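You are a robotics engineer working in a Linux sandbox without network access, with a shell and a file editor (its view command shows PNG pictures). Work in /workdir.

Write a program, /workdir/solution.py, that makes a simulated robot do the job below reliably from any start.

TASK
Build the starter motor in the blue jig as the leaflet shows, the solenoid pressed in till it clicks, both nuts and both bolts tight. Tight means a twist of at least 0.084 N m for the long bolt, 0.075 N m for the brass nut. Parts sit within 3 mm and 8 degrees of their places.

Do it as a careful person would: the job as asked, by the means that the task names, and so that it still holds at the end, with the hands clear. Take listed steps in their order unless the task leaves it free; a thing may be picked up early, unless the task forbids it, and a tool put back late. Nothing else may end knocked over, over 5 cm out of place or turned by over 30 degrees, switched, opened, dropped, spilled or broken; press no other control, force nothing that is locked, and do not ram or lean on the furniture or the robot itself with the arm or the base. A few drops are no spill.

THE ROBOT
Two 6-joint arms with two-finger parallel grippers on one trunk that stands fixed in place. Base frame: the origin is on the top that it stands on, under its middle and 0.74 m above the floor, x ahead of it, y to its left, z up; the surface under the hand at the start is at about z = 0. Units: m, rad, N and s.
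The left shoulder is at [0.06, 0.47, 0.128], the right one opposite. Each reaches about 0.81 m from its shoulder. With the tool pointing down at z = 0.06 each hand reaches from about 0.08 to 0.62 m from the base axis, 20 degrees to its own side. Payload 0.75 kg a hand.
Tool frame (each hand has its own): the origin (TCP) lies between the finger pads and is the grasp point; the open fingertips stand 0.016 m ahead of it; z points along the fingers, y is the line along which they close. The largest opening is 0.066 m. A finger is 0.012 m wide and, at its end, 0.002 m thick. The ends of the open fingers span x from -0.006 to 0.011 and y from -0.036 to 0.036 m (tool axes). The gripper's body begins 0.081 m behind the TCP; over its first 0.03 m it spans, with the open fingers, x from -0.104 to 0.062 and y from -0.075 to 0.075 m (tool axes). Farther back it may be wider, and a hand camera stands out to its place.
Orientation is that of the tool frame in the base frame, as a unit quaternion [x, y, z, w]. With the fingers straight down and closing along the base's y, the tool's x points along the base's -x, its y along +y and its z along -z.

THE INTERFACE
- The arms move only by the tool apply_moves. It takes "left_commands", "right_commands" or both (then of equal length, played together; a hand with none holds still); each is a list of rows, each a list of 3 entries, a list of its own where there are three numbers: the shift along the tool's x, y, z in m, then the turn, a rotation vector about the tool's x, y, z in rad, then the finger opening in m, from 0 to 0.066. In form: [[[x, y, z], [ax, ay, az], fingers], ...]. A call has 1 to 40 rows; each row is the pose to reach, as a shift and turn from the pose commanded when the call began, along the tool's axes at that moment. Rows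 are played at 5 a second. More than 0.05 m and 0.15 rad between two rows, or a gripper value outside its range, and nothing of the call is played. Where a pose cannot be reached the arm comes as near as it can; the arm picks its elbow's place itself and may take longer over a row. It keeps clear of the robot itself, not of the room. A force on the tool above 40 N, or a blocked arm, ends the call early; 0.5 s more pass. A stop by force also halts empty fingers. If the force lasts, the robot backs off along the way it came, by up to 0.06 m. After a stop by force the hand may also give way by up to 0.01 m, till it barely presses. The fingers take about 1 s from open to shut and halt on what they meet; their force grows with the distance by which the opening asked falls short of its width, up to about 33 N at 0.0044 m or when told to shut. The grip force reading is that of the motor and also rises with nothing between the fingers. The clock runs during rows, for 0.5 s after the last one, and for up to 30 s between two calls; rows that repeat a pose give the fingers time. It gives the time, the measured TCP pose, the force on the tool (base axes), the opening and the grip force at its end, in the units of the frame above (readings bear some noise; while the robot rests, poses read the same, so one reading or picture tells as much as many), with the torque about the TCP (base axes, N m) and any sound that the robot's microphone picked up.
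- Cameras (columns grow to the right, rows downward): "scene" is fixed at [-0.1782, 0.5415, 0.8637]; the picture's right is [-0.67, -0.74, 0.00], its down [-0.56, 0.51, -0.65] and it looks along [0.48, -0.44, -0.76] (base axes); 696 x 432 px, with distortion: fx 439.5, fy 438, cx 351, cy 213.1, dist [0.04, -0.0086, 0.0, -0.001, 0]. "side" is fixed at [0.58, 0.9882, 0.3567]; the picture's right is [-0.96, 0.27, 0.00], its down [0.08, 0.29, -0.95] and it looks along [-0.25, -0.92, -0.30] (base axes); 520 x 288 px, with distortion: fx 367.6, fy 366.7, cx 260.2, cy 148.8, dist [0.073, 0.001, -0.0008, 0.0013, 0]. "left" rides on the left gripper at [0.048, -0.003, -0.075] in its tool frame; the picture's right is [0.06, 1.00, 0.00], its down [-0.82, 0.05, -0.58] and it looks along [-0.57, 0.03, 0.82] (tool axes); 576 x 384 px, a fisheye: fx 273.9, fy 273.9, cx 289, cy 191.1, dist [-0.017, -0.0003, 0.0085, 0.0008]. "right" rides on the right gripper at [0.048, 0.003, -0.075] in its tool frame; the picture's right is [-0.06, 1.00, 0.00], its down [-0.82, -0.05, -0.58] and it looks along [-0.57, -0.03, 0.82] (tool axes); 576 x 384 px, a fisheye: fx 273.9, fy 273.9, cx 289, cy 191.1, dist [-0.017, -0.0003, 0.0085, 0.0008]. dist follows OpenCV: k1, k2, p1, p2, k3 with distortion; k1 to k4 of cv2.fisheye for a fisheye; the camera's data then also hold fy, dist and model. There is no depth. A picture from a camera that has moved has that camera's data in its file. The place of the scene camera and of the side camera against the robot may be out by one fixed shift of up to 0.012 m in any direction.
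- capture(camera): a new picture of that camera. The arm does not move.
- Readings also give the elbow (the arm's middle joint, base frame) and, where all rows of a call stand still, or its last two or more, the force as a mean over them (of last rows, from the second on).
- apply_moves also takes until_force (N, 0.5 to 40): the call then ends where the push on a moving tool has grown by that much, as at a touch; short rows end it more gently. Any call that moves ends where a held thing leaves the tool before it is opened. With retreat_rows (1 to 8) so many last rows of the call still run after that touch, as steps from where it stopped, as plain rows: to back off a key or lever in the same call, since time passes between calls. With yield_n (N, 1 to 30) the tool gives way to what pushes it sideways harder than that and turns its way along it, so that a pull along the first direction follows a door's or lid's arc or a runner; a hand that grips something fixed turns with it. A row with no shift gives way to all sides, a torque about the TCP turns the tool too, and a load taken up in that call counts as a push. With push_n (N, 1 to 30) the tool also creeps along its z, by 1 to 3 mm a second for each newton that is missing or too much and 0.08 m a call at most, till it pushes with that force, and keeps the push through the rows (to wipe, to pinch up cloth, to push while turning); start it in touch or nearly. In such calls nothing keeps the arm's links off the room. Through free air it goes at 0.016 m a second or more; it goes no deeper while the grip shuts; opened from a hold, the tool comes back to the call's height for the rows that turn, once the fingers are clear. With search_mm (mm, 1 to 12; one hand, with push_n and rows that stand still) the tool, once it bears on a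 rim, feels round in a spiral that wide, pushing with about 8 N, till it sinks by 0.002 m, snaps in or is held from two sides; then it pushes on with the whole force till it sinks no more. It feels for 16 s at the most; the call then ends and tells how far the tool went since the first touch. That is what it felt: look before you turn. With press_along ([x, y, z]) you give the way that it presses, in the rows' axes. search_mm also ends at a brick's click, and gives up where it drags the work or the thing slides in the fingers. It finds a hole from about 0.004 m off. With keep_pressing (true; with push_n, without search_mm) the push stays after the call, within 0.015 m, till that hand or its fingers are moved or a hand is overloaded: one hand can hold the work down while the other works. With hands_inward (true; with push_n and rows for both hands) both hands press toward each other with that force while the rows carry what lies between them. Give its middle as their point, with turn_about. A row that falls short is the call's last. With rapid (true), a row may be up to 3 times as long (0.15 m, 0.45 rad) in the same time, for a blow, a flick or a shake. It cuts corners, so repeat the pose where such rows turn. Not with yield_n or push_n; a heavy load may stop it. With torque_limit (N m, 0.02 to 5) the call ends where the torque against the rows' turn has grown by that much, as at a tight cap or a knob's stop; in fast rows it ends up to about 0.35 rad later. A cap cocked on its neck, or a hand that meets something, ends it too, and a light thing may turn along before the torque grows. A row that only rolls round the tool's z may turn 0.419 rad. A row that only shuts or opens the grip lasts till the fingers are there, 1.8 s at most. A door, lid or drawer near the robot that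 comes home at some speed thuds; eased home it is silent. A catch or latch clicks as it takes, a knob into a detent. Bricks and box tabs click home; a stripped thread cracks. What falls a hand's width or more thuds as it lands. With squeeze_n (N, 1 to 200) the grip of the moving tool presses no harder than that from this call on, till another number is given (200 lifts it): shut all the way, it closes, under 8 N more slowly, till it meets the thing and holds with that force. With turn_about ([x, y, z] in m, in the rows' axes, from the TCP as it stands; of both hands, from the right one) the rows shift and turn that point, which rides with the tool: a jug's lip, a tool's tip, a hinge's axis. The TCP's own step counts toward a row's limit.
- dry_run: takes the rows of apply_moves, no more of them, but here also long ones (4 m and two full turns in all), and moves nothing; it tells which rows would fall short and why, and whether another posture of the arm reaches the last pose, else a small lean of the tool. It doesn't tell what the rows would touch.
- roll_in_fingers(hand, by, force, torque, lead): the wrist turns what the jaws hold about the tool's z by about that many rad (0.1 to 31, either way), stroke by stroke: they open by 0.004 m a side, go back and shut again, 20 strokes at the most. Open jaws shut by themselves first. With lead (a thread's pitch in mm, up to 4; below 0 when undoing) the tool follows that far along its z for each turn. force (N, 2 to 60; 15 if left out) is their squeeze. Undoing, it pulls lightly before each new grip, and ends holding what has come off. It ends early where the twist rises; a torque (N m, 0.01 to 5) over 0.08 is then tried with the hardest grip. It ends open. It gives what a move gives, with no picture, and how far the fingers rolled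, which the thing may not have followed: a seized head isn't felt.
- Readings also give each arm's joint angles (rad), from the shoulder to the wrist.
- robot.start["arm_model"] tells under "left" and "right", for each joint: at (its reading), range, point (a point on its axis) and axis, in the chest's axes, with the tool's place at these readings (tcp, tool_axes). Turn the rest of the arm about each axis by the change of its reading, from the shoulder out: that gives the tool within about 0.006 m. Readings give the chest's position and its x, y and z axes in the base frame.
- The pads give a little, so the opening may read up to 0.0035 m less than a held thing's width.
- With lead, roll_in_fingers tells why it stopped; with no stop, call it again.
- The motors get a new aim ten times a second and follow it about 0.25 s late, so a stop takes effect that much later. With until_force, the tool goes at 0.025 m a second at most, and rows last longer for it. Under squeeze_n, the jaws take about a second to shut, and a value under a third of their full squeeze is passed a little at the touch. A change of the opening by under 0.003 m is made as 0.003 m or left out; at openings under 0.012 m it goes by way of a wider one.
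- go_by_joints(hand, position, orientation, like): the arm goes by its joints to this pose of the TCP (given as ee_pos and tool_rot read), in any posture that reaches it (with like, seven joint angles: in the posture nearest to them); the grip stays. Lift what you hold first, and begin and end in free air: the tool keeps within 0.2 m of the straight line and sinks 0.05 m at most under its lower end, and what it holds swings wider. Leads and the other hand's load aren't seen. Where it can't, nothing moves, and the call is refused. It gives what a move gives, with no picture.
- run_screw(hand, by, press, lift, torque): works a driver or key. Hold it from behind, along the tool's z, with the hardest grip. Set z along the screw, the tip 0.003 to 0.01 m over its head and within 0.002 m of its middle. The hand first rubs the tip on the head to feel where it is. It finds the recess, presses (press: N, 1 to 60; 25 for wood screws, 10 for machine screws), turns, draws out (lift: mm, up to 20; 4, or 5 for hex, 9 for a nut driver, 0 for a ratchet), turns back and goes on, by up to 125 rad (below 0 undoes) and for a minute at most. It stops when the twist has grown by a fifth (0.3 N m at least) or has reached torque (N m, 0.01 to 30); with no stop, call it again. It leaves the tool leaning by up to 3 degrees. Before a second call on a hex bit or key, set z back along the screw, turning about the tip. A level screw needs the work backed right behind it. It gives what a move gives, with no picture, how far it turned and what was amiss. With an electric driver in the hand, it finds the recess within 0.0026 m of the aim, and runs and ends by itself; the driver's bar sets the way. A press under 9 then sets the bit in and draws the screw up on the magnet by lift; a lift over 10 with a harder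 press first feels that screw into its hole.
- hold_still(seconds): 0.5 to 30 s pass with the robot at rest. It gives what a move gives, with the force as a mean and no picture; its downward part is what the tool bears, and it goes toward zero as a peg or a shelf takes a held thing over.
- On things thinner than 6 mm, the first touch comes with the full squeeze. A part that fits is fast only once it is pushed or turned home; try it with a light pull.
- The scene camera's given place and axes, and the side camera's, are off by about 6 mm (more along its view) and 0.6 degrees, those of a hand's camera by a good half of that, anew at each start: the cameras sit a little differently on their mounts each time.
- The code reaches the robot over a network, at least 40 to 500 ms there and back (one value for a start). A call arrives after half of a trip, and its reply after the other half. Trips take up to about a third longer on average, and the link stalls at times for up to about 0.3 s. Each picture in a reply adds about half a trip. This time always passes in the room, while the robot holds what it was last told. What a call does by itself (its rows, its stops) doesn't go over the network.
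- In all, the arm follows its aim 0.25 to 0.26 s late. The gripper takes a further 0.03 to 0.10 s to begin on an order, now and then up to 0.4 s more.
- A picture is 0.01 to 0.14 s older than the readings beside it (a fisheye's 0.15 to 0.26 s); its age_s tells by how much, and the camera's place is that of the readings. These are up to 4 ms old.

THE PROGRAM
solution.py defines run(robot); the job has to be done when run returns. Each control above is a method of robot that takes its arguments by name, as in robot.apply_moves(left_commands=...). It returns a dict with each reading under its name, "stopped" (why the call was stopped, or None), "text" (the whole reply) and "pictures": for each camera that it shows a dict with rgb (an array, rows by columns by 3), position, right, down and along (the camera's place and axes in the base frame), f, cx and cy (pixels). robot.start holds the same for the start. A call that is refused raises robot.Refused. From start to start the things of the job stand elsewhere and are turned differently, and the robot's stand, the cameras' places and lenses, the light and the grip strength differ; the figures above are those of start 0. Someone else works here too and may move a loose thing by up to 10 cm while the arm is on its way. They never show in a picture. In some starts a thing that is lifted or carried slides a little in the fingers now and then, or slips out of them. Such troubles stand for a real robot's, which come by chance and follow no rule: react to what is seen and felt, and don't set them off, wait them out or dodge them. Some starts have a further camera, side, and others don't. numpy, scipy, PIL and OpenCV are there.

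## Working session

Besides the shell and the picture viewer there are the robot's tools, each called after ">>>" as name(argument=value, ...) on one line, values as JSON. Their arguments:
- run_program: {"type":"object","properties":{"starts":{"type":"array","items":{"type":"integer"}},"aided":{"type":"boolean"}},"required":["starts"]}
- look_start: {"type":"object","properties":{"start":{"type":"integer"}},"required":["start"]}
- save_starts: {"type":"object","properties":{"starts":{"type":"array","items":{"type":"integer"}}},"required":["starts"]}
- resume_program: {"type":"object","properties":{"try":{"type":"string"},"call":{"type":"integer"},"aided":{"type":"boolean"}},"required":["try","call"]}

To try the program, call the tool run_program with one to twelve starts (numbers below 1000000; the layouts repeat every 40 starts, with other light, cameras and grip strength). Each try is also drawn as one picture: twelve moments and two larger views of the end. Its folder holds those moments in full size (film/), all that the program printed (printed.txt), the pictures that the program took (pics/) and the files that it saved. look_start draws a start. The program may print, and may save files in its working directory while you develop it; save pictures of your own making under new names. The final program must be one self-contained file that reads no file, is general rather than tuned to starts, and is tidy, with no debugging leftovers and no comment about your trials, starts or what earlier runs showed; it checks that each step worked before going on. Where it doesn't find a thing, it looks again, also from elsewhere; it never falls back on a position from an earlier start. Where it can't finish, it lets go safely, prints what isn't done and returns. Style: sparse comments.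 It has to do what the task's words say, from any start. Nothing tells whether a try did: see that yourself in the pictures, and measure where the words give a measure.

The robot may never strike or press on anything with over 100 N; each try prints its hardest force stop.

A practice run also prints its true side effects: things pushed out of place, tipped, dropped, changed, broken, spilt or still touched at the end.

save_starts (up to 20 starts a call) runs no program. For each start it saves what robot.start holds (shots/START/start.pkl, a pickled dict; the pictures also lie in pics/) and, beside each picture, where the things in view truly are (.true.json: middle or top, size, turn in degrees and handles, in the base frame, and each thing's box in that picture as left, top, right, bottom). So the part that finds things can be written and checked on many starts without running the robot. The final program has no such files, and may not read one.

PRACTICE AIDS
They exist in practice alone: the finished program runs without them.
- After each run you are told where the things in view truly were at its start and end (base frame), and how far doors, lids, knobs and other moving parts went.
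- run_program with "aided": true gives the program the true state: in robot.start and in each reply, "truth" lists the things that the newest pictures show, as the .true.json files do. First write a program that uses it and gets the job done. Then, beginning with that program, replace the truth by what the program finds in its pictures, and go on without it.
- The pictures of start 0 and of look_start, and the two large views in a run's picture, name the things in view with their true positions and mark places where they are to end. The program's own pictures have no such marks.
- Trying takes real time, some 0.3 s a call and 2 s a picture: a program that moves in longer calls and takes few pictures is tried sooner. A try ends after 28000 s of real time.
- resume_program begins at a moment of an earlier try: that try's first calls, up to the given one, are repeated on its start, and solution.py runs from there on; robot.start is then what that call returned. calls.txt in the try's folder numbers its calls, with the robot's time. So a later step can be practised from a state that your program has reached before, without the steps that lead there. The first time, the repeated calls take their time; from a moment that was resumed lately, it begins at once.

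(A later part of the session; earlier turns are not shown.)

```bash
cd /workdir; cat src/f_room.py src/g_look.py
```

```text
# ---------------------------------------------------------------- the room and routes through it

POSTS = np.array([(0, 0, 0.03, 0.065), *[(-0.17 * z, 0, z, 0.045) for z in np.arange(0.09, 0.7, 0.05)],
                  *[(0.06, y, z, r) for y in (-0.47, 0.47) for z, r in ((-0.13, 0.19), (0.05, 0.085), (0.11, 0.08))]])
HAND_BALLS = np.array([(0, 0, -0.01, 0.04), (0, 0.03, -0.05, 0.04), (0, -0.03, -0.05, 0.04), (0, 0.05, -0.095, 0.04),
                       (0, -0.05, -0.095, 0.04), (0.04, 0, -0.085, 0.035), (-0.065, 0, -0.125, 0.06),
                       (0, 0, -0.14, 0.05), (0, 0, -0.2, 0.055)])
UPPER_ARM = np.array([(0, 0, 0.19), (0, 0, 0.25), (0, 0, 0.3)])
LOWER_ARM = np.array([(0, 0, z) for z in np.linspace(0, 0.3, 7)])
LINK_RADIUS = 0.06
PAD, PAD_HALF, TIP = 0.0014, 0.007, 0.0178


class Thing:
    def __init__(self, name, T):
        self.name, self.shape, self.T = name, shape_of(name), T
        self.seated = self.covered = self.lost = False

    @property
    def middle(self):
        return apply(self.T, self.shape.middle)


def thinned(points, size):
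    return points[np.unique(np.floor(points / size), axis=0, return_index=True)[1]]


@functools.cache
def finger_points():
    shape = shape_of('fingerp')
    points = np.r_[shape.points, shape.skin]
    tip = points[:, 2] > -0.008
    pad = [(x, y, z) for x in np.linspace(PAD - PAD_HALF, PAD + PAD_HALF, 5) for y in (0, 0.003) for z in TIP - np.arange(3) * 0.0035]
    return np.r_[pad, thinned(points[tip], 0.0035), thinned(points[~tip], 0.009)]


def hand_points(gap):
    """Points on the hand in the tool's axes, each with the room that it needs."""
    finger, palm = finger_points() + gap / 2 * EY, shape_of('palm').skin
    return np.r_[finger, finger * [1, -1, 1], palm], np.r_[np.zeros(2 * len(finger)), np.full(len(palm), 0.006)]


def link_points(frames):
    return np.concatenate([apply(frames[1], UPPER_ARM), apply(frames[2], LOWER_ARM)], -2)


class Room:
    """Both arms and all that is known to stand around them."""

    def __init__(self, robot):
        self.robot, self.things = robot, []
        self.arms = [Arm(robot, name) for name in ('left', 'right')]
        self.floor, self.wall = 0.155, np.array([1, 0, 0, 0.68])
        self.posts, self.errors, self.rng = POSTS, np.zeros(42), np.random.default_rng(0)

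    def other(self, arm):
        return self.arms[arm is self.arms[0]]

    def named(self, name):
        return [t for t in self.things if t.name == name]

    def learn(self, views):
        """Fits the joints' zeros, both ends of each arm and the trunk's place to the true tool poses of these views."""
        prior = np.repeat([0.012, 0.035, 0.003, 0.003, 0.003, 0.004] * 2, 3)
        prior = np.r_[prior, 0.02, 0.02, 0.001, 0.001, 0.001, 0.05] ** -2
        for arm in self.arms:
            arm.forget()
        for _ in range(3):
            H, b = np.diag(prior), -prior * self.errors
            for view in views:
                arm, A = view.arm, np.zeros((6, 42))
                frames, first = arm.frames(view.q), 18 * self.arms.index(arm)
                back = inv(frames[-1])
                A[:, first:first + 18] = np.c_[jacobian(frames), adjoint(back @ arm.base), np.eye(6)]
                A[:, 36:], miss = adjoint(back), untwist(back @ view.tool.T)
                weight = np.linalg.inv(view.tool.spread + np.diag([0.0007] * 3 + [0.003] * 3) ** 2)
                weight /= max(1, miss @ weight @ miss / 30) ** 0.5
                H, b = H + A.T @ weight @ A, b + A.T @ weight @ miss
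            self.errors += np.linalg.solve(H, b)
            trunk = twist(self.errors[36:])
            for arm, x in zip(self.arms, self.errors[:36].reshape(2, 18)):
                arm.base = arm.fitted = trunk @ arm.shoulder @ twist(x[6:12])
                arm.zero, arm.tip = x[:6].copy(), twist(x[12:])
        self.posts = np.c_[apply(trunk, POSTS[:, :3]), POSTS[:, 3]]

    def balls(self, arm, q):
        """The arm at q, with what it holds, as rows of x, y, z and radius."""
        frames = arm.frames(q)
        joints = link_points(frames)
        balls = [np.c_[joints, np.full(len(joints), LINK_RADIUS)],
                 np.c_[apply(frames[-1], HAND_BALLS[:, :3]), HAND_BALLS[:, 3]]]
        if arm.held:
            balls.append([[*apply(frames[-1] @ arm.grip, arm.held.shape.middle), arm.held.shape.radius]])
        return np.concatenate(balls)

    def clearance(self, arm, q, gap, most=0.02, skip=(), balls=None, load=True):
        """The free room around the arm in each of the postures q, up to most."""
        frames = arm.frames(np.atleast_2d(q))
        points, radii = hand_points(gap)
        if arm.held and load:
            skin = apply(arm.grip, thinned(arm.held.shape.skin, 0.008))
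            points, radii = np.r_[points, skin], np.r_[radii, np.zeros(len(skin))]
        points = np.concatenate([apply(frames[-1], points), link_points(frames)], 1).astype('f4')
        radii = np.r_[radii, np.full(points.shape[1] - len(radii), LINK_RADIUS)].astype('f4')
        free = np.minimum(np.minimum(points[..., 2] - self.floor, self.wall[3] - points @ self.wall[:3]) - radii, most).min(1)
        other = self.other(arm)
        balls = np.r_[self.posts, self.balls(other, other.q) if balls is None else balls]
        coarse = np.concatenate([apply(frames[-1], HAND_BALLS[:, :3]), link_points(frames)], 1)
        sizes = np.r_[HAND_BALLS[:, 3], np.full(coarse.shape[1] - len(HAND_BALLS), LINK_RADIUS)]
        near = np.linalg.norm(coarse[:, :, None] - balls[:, :3], axis=-1) - sizes[:, None] - balls[:, 3]
        for ball in np.flatnonzero(near.min((0, 1)) < most + 0.1):
            k = np.flatnonzero(near[..., ball].min(1) < most + 0.1)
            away = np.linalg.norm(points[k] - balls[ball, :3].astype('f4'), axis=-1) - radii - balls[ball, 3]
            free[k] = np.minimum(free[k], away.min(1))
        low, high = points.min(1) - LINK_RADIUS - most, points.max(1) + LINK_RADIUS + most
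        for thing in self.things:
            shape, middle = thing.shape, thing.middle
            k = np.flatnonzero(((middle + shape.radius > low) & (middle - shape.radius < high)).all(1) & (free > -0.004))
            if thing is arm.held or thing in skip or thing.covered or thing.lost or not len(k):
                continue
            local = apply(inv(thing.T).astype('f4'), points[k])
            rough = np.maximum(shape.low.astype('f4') - local, local - shape.high.astype('f4')).max(-1) - radii
            i, j = np.nonzero(rough < free[k, None])
            if len(i):
                np.minimum.at(free, k[i], shape.distance(local[i, j], most + radii[j].max()) - radii[j])
        return free

    def lift(self, thing):
        """How far a thing has to rise to come out of whatever it stands in."""
        near = [t for t in self.things if t is not thing and not t.lost and norm(t.middle - thing.middle) < 0.2]
        skin = apply(thing.T, thinned(thing.shape.skin, 0.004))
        for rise in np.arange(0.02, 0.14, 0.005):
            if all(t.shape.distance(apply(inv(t.T), skin + rise * EZ), 0.005).min() > 0.004 for t in near):
                break
        return rise + 0.01

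    def route(self, arm, goal, level, margin=0.02):
        """A joint path to the goal that keeps clear of everything; if level, the tool keeps its slant."""
        gap, ends = max(arm.gap, arm.opening) if not arm.held else arm.gap, np.array([arm.q, goal])
        tight = self.clearance(arm, ends, gap, margin)
        tools = arm.frames(ends)[-1]

        def levelled(q):
            if not level:
                return q
            T = arm.frames(q)[-1]
            up = T[:, :3, :3] @ tools[1, 2, :3]
            T[:, :3, :3] = Rotation.from_rotvec(unit(np.cross(up, EZ)) * np.arccos(np.clip(up[:, 2:], -1, 1))).as_matrix() @ T[:, :3, :3]
            return np.clip(arm.solve(T), JOINT_LOW + 0.02, JOINT_HIGH - 0.02)

        def passes(q):
            T = arm.frames(q)[-1]
            away = np.linalg.norm(T[:, None, :3, 3] - tools[:, :3, 3], axis=-1)
            need = np.minimum((np.minimum(0.7 * tight, tight - 0.002) + 0.2 * away).min(1), margin - 1e-4)
            return (self.clearance(arm, q, gap, margin) >= need) & ((T[:, 2, :3] @ tools[1, 2, :3] > 0.99) | (not level))

        def leg(a, b):
            """The postures from a to b, or None if that way isn't free."""
            q = levelled(np.linspace(a, b, int(np.abs((b - a) * [1, 1, 1, 0.5, 0.5, 0.3]).max() / 0.03) + 2))
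            smooth = np.abs(np.diff(np.r_[[a], q, [b]], axis=0)).max() < 0.4
            return q if smooth and (len(q) < 8 or passes(q[2::4]).all()) and passes(q).all() else None

        nodes, known = ends, {(0, 1): leg(*ends)}
        if known[0, 1] is not None:
            return np.r_[known[0, 1], [goal]]
        for spread in (0.3, 0.6, 1.0, 1.0):
            share = np.clip(self.rng.uniform(-0.3, 1.3, (60, 1)), 0, 1)
            fresh = ends[0] + share * (ends[1] - ends[0]) + self.rng.normal(0, spread, (60, 6)) * [0.3, 0.3, 0.4, 0.3, 0.4, 0.3]
            fresh[:, 1] -= spread * self.rng.uniform(0, 0.7, 60)
            exits = [arm.solve(shift(z=up) @ T @ shift(z=-back)) for T in tools
                     for up, back in ((0, 0.06 * spread), (0.1 * spread, 0.1 * spread), (0.15 * spread, 0))]
            fresh = levelled(np.clip(np.r_[fresh, exits], JOINT_LOW + 0.05, JOINT_HIGH - 0.05))
            nodes = np.r_[nodes, fresh[passes(fresh)]]
            cost = np.linalg.norm((nodes[:, None] - nodes) * [1, 1, 1, 0.5, 0.5, 0.3], axis=-1) ** 1.1 + 0.05
            for _ in range(60):
                for (i, j), way in known.items():
                    cost[i, j] = cost[j, i] = 0 if way is None else cost[i, j]
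                before = dijkstra(cost, indices=0, return_predecessors=True)[1]
                if before[1] < 0:
                    break
                path = [1]
                while path[0]:
                    path.insert(0, before[path[0]])
                for pair in zip(path, path[1:]):
                    if pair not in known:
                        known[pair] = leg(*nodes[list(pair)])
                    if known[pair] is None:
                        break
                else:
                    return np.concatenate([known[pair] for pair in zip(path, path[1:])] + [[goal]])
        if level:
            return self.route(arm, goal, False, margin)
        raise Trouble(f'no free way for the {arm.name} arm')

    def travel(self, arm, goal, speed=0.22):
        if np.abs(goal - arm.q).max() > 0.01:
            arm.find_aim()
            level = bool(arm.held) and arm.tool[2, :3] @ arm.frames(goal)[-1][2, :3] > 0.985
            path = self.route(arm, goal, level)
            for piece in np.array_split(path, 2 if arm.held and len(path) > 12 else 1):
                if not arm.follow(piece, speed) and np.abs(piece[-1] - arm.q).max() > 0.08:
                    raise Trouble(f'the {arm.name} arm was stopped on its way')

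    def visit(self, arm, postures, balls=None):
        """Brings the open hand to the first of these postures that has room; tells whether it could."""
        batches = np.array_split(postures, len(postures) // 25 + 1)
        free = (q[self.clearance(arm, q, OPEN, 0.03, balls=balls) > 0.025] for q in batches if len(q))
        for q in itertools.islice((q[0] for q in free if len(q)), 4):
            with contextlib.suppress(Trouble):
                self.travel(arm, q)
                return True
        return False

    def park(self, arm):
        self.travel(arm, np.array([-0.2 * arm.side, -0.45, 1.9, 0, 1.3, 0]))

    def make_way(self, arm, postures):
        """Parks the other arm if it stands near any of these postures."""
        other = self.other(arm)
        theirs, mine = self.balls(other, other.q), np.concatenate([self.balls(arm, q) for q in postures])
        if (np.linalg.norm(mine[:, None, :3] - theirs[:, :3], axis=-1) - mine[:, 3:] - theirs[:, 3]).min() < 0.03:
            self.park(other)


# ---------------------------------------------------------------- looking with the hands' cameras

def fingers_at(chain, gap):
    return [(shape_of(name), [*chain, shift(y=side * gap / 2)]) for name, side in (('fingerp', 1), ('fingerm', -1))]


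class View:
    """A picture from a hand's camera, with the true pose of that hand still to be fitted."""

    def __init__(self, arm, doubt=1.0):
        self.arm, self.picture = arm, arm.picture()
        self.q, self.gap = arm.q, arm.gap
        if arm.sighted is not None:
            doubt *= min(1.0, 0.35 + 2 * np.abs(arm.q - arm.sighted).max())
        self.tool = Guess(arm.tool, 0.003 * min(doubt, 2.5), 0.012 * doubt, (0, 0, -0.03))
        self.camera = [self.tool, arm.mount]
        for shape, chain in fingers_at([inv(arm.mount)], self.gap):
            for solid in shape.solids:
                rim = apply(Sight.product(chain), np.concatenate([edge[0] for edge in solid.edges(4)]) * MM)
                rim = rim[unit(rim)[:, 2] > 0.15]
                if len(rim) > 2:
                    hull = cv2.convexHull(self.picture.pixels(rim).astype(np.int32))
                    cv2.fillConvexPoly(self.picture.blocked, hull, 1)
                    cv2.polylines(self.picture.blocked, [hull], True, 1, 7)


def screens_before(eye, solid, solids):
    """The solids, each a shape with a chain, that may hide a part of this one."""
    def cone(shape, chain):
        ray = apply(Sight.product(chain), shape.middle) - eye
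        return unit(ray), np.arcsin(min(1, shape.radius / norm(ray))), norm(ray)

    way, width, far = cone(*solid)
    found = []
    for other in solids:
        ray, spread, away = cone(*other)
        if other is not solid and way @ ray > np.cos(width + spread) and away - other[0].radius < far + solid[0].radius:
            found.append((away, other))
    return [other for _, other in sorted(found, key=lambda entry: entry[0])]


def sights_of(room, views, things, chains=None):
    """Sights of these things in these views; chains gives the poses of those being fitted."""
    chains, sights = chains or {}, []
    tools = {arm: arm.tool for arm in room.arms} | {view.arm: view.tool for view in views}
    chains = {arm.held: [tools[arm], arm.grip] for arm in room.arms if arm.held} | chains
    solids = {t: (t.shape, chains.get(t, [t.T])) for t in [*room.things, *things]
              if t in chains or not (t.covered or t.lost or t.name == 'leaflet')}
    for view in views:
        eye, other = Sight.product(view.camera), room.other(view.arm)
        hand = [*fingers_at([tools[other]], other.gap), (shape_of('palm'), [tools[other]])]
        for thing in things:
            shape, chain = solids[thing]
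            middle = apply(inv(eye) @ Sight.product(chain), shape.middle)
            if norm(middle) < 0.42 and unit(middle)[2] > 0.4 - shape.radius / norm(middle):
                screens = screens_before(eye[:3, 3], solids[thing], [*solids.values(), *hand])
                trust = 0.15 if thing is view.arm.held and thing.name == 'bolt' else min(1, 0.2 / norm(middle)) ** 2
                sights.append(Sight(view.picture, view.camera, shape, chain, screens, trust))
                sights[-1].thing, sights[-1].view = thing, view
    return sights


def agreement(sights, thing=None, view=None):
    """The share of the expected edges that the pictures show."""
    chosen = [s for s in sights if thing in (None, s.thing) and view in (None, s.view) and len(s.k) >= 8]
    return sum(s.match() * len(s.k) for s in chosen) / max(1, sum(len(s.k) for s in chosen))


def viewpoints(arm, target, distances, rises, above=0.25):
    """Postures whose camera shows the target above the picture's middle, with the ways they look."""
    grid = np.meshgrid(np.arange(24) * np.pi / 12, np.array(rises) * DEG, distances, [0, np.pi])
    azimuth, rise, distance, roll = (a.ravel() for a in grid)
    frames = spin(2, azimuth) @ spin(1, np.pi / 2 + rise)
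    frames[:, :3, 3] = target - distance[:, None] * frames[:, :3, 2]
    q = arm.solve(frames @ spin(2, roll - np.pi / 2) @ rx(-above) @ inv(arm.mount))
    keep = slack(q) > 0.08
    return q[keep], frames[keep]


def calibrate_mount(arm, room):
    """Fits the camera's place on the hand to the fingers that it sees."""
    mount, sights = Guess(arm.mount, 0.002, 0.005), []
    for opening in (OPEN, 0.02):
        arm.set_fingers(opening)
        picture = arm.picture()
        picture.blocked[300:] = 1
        sights += [Sight(picture, [mount], *finger) for finger in fingers_at([], arm.gap)]
    hunt(sights, mount)
    fit(sights, [mount], (2.5, 1.5, 1, 0.7))
    arm.mount = mount.T
    arm.set_fingers(OPEN)


def blue_spot(picture, camera):
    """The middle of the largest patch of the jig's blue on the bench, and its area."""
    x, y = np.meshgrid(np.arange(0.1, 0.52, 0.004), np.arange(-0.35, 0.35, 0.004))
    points = np.stack([x, y, np.full(x.shape, 0.03)], -1)
    pixels = picture.pixels(apply(inv(camera), points))
    r, g, b = np.moveaxis(cv2.remap(picture.rgb, pixels.astype('f4'), None, cv2.INTER_LINEAR) + 4.0, -1, 0)
    blue = ndimage.binary_opening(picture.shows(pixels) & (b > 1.45 * r) & (b > 1.25 * g), iterations=2)
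    patches, count = ndimage.label(ndimage.binary_closing(blue, iterations=4))
    if not count:
        return None, 0
    patch = patches == np.bincount(patches[patches > 0]).argmax()
    return points[patch].mean(0), patch.sum() * 0.004 ** 2


def find_jig(room):
    """Finds the jig in the scene camera or, failing that, from the hands."""
    for arm in (None, *room.arms, None):
        if arm:
            q, _ = viewpoints(arm, np.array([0.3, 0, 0]), [0.38], [60, 75])
            room.travel(arm, q[np.abs(q - arm.q).max(1).argmin()])
        picture = arm.picture() if arm else Picture(room.robot.capture(camera='scene')['pictures']['scene'])
        place, area = blue_spot(picture, picture.given)
        if area > 0.008:
            jig = Guess(shift(*place[:2]) @ rz(-np.pi / 2), (0.015, 0.015, 0.005), (0.005, 0.005, 0.08))
            sights = [Sight(picture, [picture.given], shape_of('jig'), [jig])]
            hunt(sights, jig)
            fit(sights, [jig])
            if sights[0].match() > 0.25:
                return Thing('jig', shift(*jig.T[:2, 3]) @ rz(heading(jig.T[:3, 0])))
        if arm:
            room.park(arm)
    raise Trouble("the jig wasn't found")


def calibrate_arm(room, arm, jig, views):
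    """Learns the arm's errors from four more views of the jig, in postures as unlike as can be."""
    q, _ = viewpoints(arm, jig.middle, [0.24, 0.3], [45, 60, 75, 88])
    q = q[(room.clearance(arm, q, OPEN, 0.04) > 0.03) & (slack(q) > 0.15)]
    tried, before = [], len(views)
    while len(views) < before + 4:
        if len(tried) == 10 or not len(q):
            raise Trouble(f"the {arm.name} camera doesn't make out the jig")
        novelty = np.linalg.norm((q[:, None] - tried) * [1, 2, 2, 1, 1, 0.4], axis=-1).min(1) if tried else -np.abs(q - arm.q).max(1)
        tried.append(q[novelty.argmax()])
        room.travel(arm, tried[-1])
        view = View(arm, 2.5 if len(views) > before else 4)
        sights = sights_of(room, [view], [jig])
        hunt(sights, view.tool, 8000)
        fit(sights, [view.tool], (6, 4, 2.5, 1.5, 1, 0.7))
        if agreement(sights) > 0.35:
            views.append(view)
            room.learn(views)
```

```bash
cd /workdir; cat src/h_plan.py
```

```text
# ---------------------------------------------------------------- choosing grasps

BACK, HOVER = 0.055, 0.018
AZIMUTHS = np.arange(0, 360, 15)
TILTS = (0, 10, 20, 30, 40, 50, 60, 75, 90)
PICKING = ((0, 0.02, 0), (0, 0.012, 0.2), (0, 0.007, 0.6), (0.002, 0.012, 1.0), (0.002, 0.007, 1.4), (0.005, 0.012, 1.8))


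class Pinch:
    """A band of a part (mm) for the fingers to close on, along its y turned by one of these angles."""

    def __init__(self, low, high, width, at=(0, 0), angles=AZIMUTHS, tilt=90, cost=0.0):
        self.low, self.high, self.width, self.at = low * MM, high * MM, width * MM, np.array(at) * MM
        self.angles, self.tilt, self.cost = angles, tilt, cost

    def tool(self, tilt, flip):
        along = np.clip((self.high - self.low) / 2, 0.003, 0.008)
        height = self.low + along * np.cos(tilt) + PAD_HALF * abs(np.sin(tilt))
        return shift(*self.at, height) @ rz(flip) @ ry(tilt) @ DOWN @ shift(-PAD, 0, along - TIP)


class Part:
    def __init__(self, weight, pinches, keyed=False, stands=True):
        self.weight, self.keyed, self.stands = weight, keyed, stands
        kinds = [(pinch, tilt, flip) for pinch in pinches for flip in ((0, np.pi) if pinch.at.any() else (0,))
                 for tilt in sorted({*TILTS, *np.negative(TILTS)}) if abs(tilt) <= pinch.tilt]
        self.pinches = [kind[0] for kind in kinds]
        self.picking = [way for way in PICKING if way[0] < pinches[0].high - pinches[0].low - 0.0035]
        self.tools = spin(2, AZIMUTHS * DEG)[:, None] @ [pinch.tool(tilt * DEG, flip) for pinch, tilt, flip in kinds]
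        self.widths = np.tile([pinch.width for pinch in self.pinches], (len(AZIMUTHS), 1))
        self.merit = np.array([np.where(np.isin(AZIMUTHS, pinch.angles), -pinch.cost - abs(tilt) / 50, -np.inf)
                               for pinch, tilt, _ in kinds]).T


SIXTHS, ASKEW = range(0, 360, 60), range(15, 360, 30)
PARTS = {
    'nose': Part(3, [Pinch(55, 66.6, 18.3, (0, 39.6), [270], 30), Pinch(55, 66.6, 6.1, (0, 33.5), [45, 60, 75, 90, 105, 120, 135], 30, 0.3)], keyed=True),
    'pinion': Part(2, [Pinch(63, 76, 25.8), Pinch(42, 56, 39.2, cost=0.5)]),
    'ring': Part(0.5, [Pinch(14, 25, 60, tilt=40)]),
    'carrier': Part(1, [Pinch(66.7, 76, 32.1, (-7.6, 0), [90, 210, 330], 50), Pinch(56, 65, 43.8, cost=0.5)], stands=False),
    'planet': Part(0.2, [Pinch(4, 12, 18, tilt=40)]),
    'bearing': Part(0.3, [Pinch(3, 10.5, 21, tilt=40)]),
    'armature': Part(4, [Pinch(91, 107, 27.8), Pinch(52, 70, 44.4, cost=0.5)], stands=False),
    'barrel': Part(5.7, [Pinch(73, 90, 2.5, (0, 31.3), tilt=40)]),
    'plunger': Part(1.3, [Pinch(29, 44, 21.8)]),
    'solenoid': Part(6, [Pinch(47, 63, 53), Pinch(33, 49, 53, cost=0.1)], keyed=True),
    'brushes': Part(0.5, [Pinch(3, 11.6, 55.6, angles=[45, 135, 225, 315], tilt=50)], keyed=True),
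    'cover': Part(0.7, [Pinch(27, 37.5, 20.2, tilt=50)], keyed=True),
    'nut': Part(0.1, [Pinch(3, 9, 12.8, angles=SIXTHS, tilt=40), Pinch(3, 9, 12.8, angles=ASKEW, tilt=40, cost=0.5)]),
    'bolt': Part(0.2, [Pinch(127.5, 134, 10.4, angles=SIXTHS, tilt=50), Pinch(127.5, 134, 10.4, angles=ASKEW, tilt=50, cost=0.5)],
                 stands=False),
}


LIFT = 0.03
REGRASP = 1.5
ANCHORS = [(0.19, 0), *[(x, side * y) for x, y in ((0.2, 0.16), (0.36, 0.2), (0.32, 0.34), (0.46, 0.1), (0.48, 0.33))
                        for side in (1, -1)]]


class Seat:
    """Where a part goes, in mm on another one: the heights at which to line it up, and how far it may slide home alone."""

    def __init__(self, name, on, place, gates, drop=0, slop=2.5, through=None, hides=()):
        self.name, self.place, self.gates = name, np.array(place) * MM, np.array(gates) * MM
        self.slop, self.hides, self.names = slop * MM, hides, (on, through or on)
        self.ways = [(height * MM, 0.006, height / 12) for height in range(0, drop + 1, 3)]
        self.on = self.socket = self.thing = None
        self.yaw = 0.0

    def find_in(self, room):
        self.on, self.socket = (room.named(name)[0] for name in self.names)

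    def at(self, height):
        """The part's pose at this height over the seat; high up it is in line with what it has to pass through."""
        T = upright(self.on.T) @ pose(self.place + height * EZ) @ rz(self.yaw)
        if height > self.gates[0] - 0.03:
            T[:2, 3] = apply(upright(self.socket.T), self.place)[:2]
        return T


def reachable(arm, tools, rise):
    """How easily the arm reaches these tool poses and those behind and above them: 0 at best, -inf if not at all."""
    q = arm.solve(np.array([tools, tools @ shift(z=-BACK), shift(z=rise) @ tools]))
    reach = slack(q).min(0)
    return np.where((reach > 0.03) & (np.abs(q - q[0]).max((0, -1)) < 0.9), np.minimum(reach / 0.25 - 1, 0), -np.inf)


def rate(room, arm, tools, widths, rise, ways, skip=(), wanted=True):
    """Rates tool poses, each with the best of the (height, spare opening, cost) ways that leave the hand room."""
    score = np.where(wanted, reachable(arm, tools, rise), -np.inf)
    roomy, chosen = np.full(score.shape, -np.inf), np.zeros((*score.shape, 2))
    for height, spare, cost in ways:
        for width in np.unique(widths):
            k = np.isfinite(score) & (widths == width) & (roomy < -cost)
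            if k.any():
                free = np.full(k.sum(), 0.004)
                for back in (0, 0.015, 0.035, BACK):
                    live = free > 0
                    if live.any():
                        q = arm.solve(shift(z=height) @ tools[k][live] @ shift(z=-back))
                        free[live] = np.minimum(free[live], room.clearance(
                            arm, q, min(width + spare, OPEN), 0.004, skip, np.zeros((0, 4)), load=False))
                merit = np.where(free > 0.0003, free / 0.004 - 1 - cost, -np.inf)
                chosen[k] = np.where((merit > roomy[k])[:, None], (height, spare), chosen[k])
                roomy[k] = np.maximum(roomy[k], merit)
    return score + roomy, chosen


def swing(thing, T, tools):
    """The cost of the part's weight turning it about the fingers' closing line."""
    lever = apply(T, thing.shape.centre) - (tools @ (PAD, 0, 0.01, 1))[..., :3]
    return (PARTS[thing.name].weight * (np.cross(lever, EZ) * tools[..., :3, 1]).sum(-1) / 0.06) ** 2


def roll_of(q):
    return q[..., 5] - q[..., 0]


def free_spots(room, thing, radius):
    """Places on the bench with room for the part, from one side to the other."""
    grid = np.stack(np.meshgrid(np.arange(0.14, 0.6, 0.01), np.arange(-0.45, 0.46, 0.01)), -1).reshape(-1, 2)
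    taken = np.concatenate([apply(t.T, t.shape.skin[:400])[:, :2] for t in room.things if t is not thing])
    free = np.minimum(cKDTree(taken).query(grid)[0],
                      (np.linalg.norm(grid[:, None] - room.posts[:, :2], axis=-1) - room.posts[:, 3]).min(1)) - radius
    merit = np.where(free > 0.015, np.minimum(free, 0.07), -1) - 0.35 * np.linalg.norm(grid - np.array(ANCHORS)[:, None], axis=-1)
    return thinned(grid[merit.argmax(1)], 0.05)


class Plan:
    """The ways to bring a part to its seat: at once, or by setting it down to take it anew."""

    def __init__(self, room, thing, seat):
        self.room, self.thing, self.seat, self.part = room, thing, seat, PARTS[thing.name]
        for arm in room.arms:
            arm.forget()
        seat.yaw, self.lift = 0.0, room.lift(thing)
        self.seats = np.array([rate(room, arm, seat.at(0) @ self.part.tools, self.part.widths, seat.gates[0] + HOVER, seat.ways,
                                    [thing], np.isfinite(self.part.merit) | (not self.part.keyed))[0] for arm in room.arms])
        self.seat_rolls = np.array([roll_of(arm.solve(seat.at(0) @ self.part.tools)) for arm in room.arms])
        self.rests = None

    def grasps(self, T, lift=LIFT, wanted=True):
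        """Rates every grasp of both arms for the part at this pose."""
        part, was = self.part, self.thing.T
        self.thing.T, held = T, [arm.held for arm in self.room.arms]
        for arm in self.room.arms:
            arm.held = None
        scores, ways = zip(*(rate(self.room, arm, T @ part.tools, part.widths, lift, part.picking,
                                  wanted=np.isfinite(part.merit) & wanted) for arm in self.room.arms))
        for arm, thing in zip(self.room.arms, held):
            arm.held = thing
        self.thing.T = was
        return np.array(scores) - swing(self.thing, T, T @ part.tools), np.array(ways)

    def straight_in(self, T):
        """Rates every grasp for the way from this pose to the seat."""
        rolls = np.array([roll_of(arm.solve(T @ self.part.tools)) for arm in self.room.arms])
        if self.part.keyed:
            return self.part.merit + self.seats - 0.04 * (rolls - self.seat_rolls) ** 2
        return self.part.merit + (self.seats[:, None] - 0.04 * (rolls[:, :, None] - self.seat_rolls[:, None]) ** 2).max(2)

    def lay_out(self):
        """Lists poses in which to set the part down, and rates grasps there by reach alone."""
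        thing, part, shape = self.thing, self.part, self.thing.shape
        attitudes = [shape.resting(EZ)] * part.stands
        for up in (thing.T[2, :3], unit(thing.T[2, :3] * [1, 1, 0] + 1e-3 * EX)):
            rest = shape.resting(up)
            if 1 < lean_of(rest) < 2.4 and len(attitudes) == part.stands:
                attitudes.append(rest)
        self.rests, tables = [], []
        for rest in attitudes:
            tools = rest @ part.tools
            lowest = np.array([[(hand_points(width + 0.012)[0] @ T[2, :3]).min() + T[2, 3] for T, width in zip(*row)]
                               for row in zip(tools, part.widths)])
            k = np.isfinite(part.merit) & (lowest > -0.003)
            radius = np.linalg.norm(apply(rest, shape.skin)[:, :2], axis=1).max()
            for spot in free_spots(self.room, thing, radius):
                for yaw in np.arange(12) * np.pi / 6:
                    T, table = shift(*spot) @ rz(yaw), np.full((2, *k.shape), -np.inf, 'f4')
                    table[:, k] = [reachable(arm, T @ tools[k], LIFT) - swing(thing, rest, tools[k]) for arm in self.room.arms]
                    self.rests.append(T @ rest)
                    tables.append(table)
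        self.rests, self.tables = np.array(self.rests), np.array(tables)
        self.checked = np.zeros(len(tables), bool)
        self.last_leg = np.array([(table + self.straight_in(T)).max() for T, table in zip(self.rests, tables)])

    def best_rest(self, arrival):
        """The best pose to set the part down in, given the rating of the way to each; with its rating."""
        if self.rests is None:
            self.lay_out()
        for _ in range(12):
            onward = (self.tables + self.last_leg[:, None, None, None]).max(0) + self.part.merit - REGRASP
            score = arrival() + np.maximum(self.last_leg, (self.tables + onward).max((1, 2, 3))) - REGRASP
            n = score.argmax()
            if self.checked[n] or not np.isfinite(score[n]):
                return n, score[n]
            self.tables[n], self.checked[n] = self.grasps(self.rests[n], LIFT, np.isfinite(self.tables[n]).any(0))[0], True
            self.last_leg[n] = (self.tables[n] + self.straight_in(self.rests[n])).max()
        score = np.where(self.checked, score, -np.inf)
        return score.argmax(), score.max()

    def pick(self):
        """The arm, the grasp, its (height, spare opening), and whether it leads straight to the seat."""
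        picks, ways = self.grasps(self.thing.T, self.lift)
        score, direct = picks + self.straight_in(self.thing.T), True
        if score.max() < -REGRASP - 1 and np.isfinite(picks).any():
            n, worth = self.best_rest(lambda: (self.tables + picks + self.part.merit).max((1, 2, 3)))
            if worth > score.max():
                score, direct = picks + self.part.merit + self.tables[n], False
        if not np.isfinite(score.max()):
            raise Trouble(f'no grasp was found for the {self.thing.name}')
        side, *k = np.unravel_index(score.argmax(), score.shape)
        log('plan', self.room.arms[side].name, k, direct, score.max(), self.part.merit[tuple(k)], ways[side][tuple(k)] / MM)
        return self.room.arms[side], tuple(k), ways[side][tuple(k)], direct

    def reach_with(self, arm, goals, rise, ways):
        """Rates these poses of the held part for the grip that the arm has on it."""
        tools = goals @ inv(arm.grip)
        score, chosen = rate(self.room, arm, tools, np.full(len(goals), arm.width), rise, ways)
        return score - 0.04 * (roll_of(arm.solve(tools)) - roll_of(arm.q)) ** 2, chosen

    def way_in(self, arm):
        """Turns the seat to suit the present grip; gives the (height, spare opening) to let go at, if it can be reached."""
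        seat = self.seat
        seat.yaw = 0.0
        yaws = np.zeros(1) if self.part.keyed else np.arange(48) * np.pi / 24
        score, ways = self.reach_with(arm, seat.at(0) @ spin(2, yaws), seat.gates[0] + HOVER, seat.ways)
        log('insert', score.max(), ways[score.argmax()] / MM)
        seat.yaw = yaws[score.argmax()]
        return tuple(ways[score.argmax()]) if np.isfinite(score.max()) else None

    def goal_on_bench(self, arm):
        if self.rests is None:
            self.lay_out()
        arrival, ways = self.reach_with(arm, self.rests, LIFT, [(0, 0.012, 0), (0, 0.006, 0.3), (0.004, 0.006, 1.5)])
        n, worth = self.best_rest(lambda: arrival)
        n = n if np.isfinite(worth) else arrival.argmax()
        log('rest', worth, tw(self.rests[n]), self.last_leg[n], self.checked.sum())
        if not np.isfinite(arrival[n]):
            raise Trouble(f'no place was found to set the {self.thing.name} down')
        return self.rests[n], ways[n]
```

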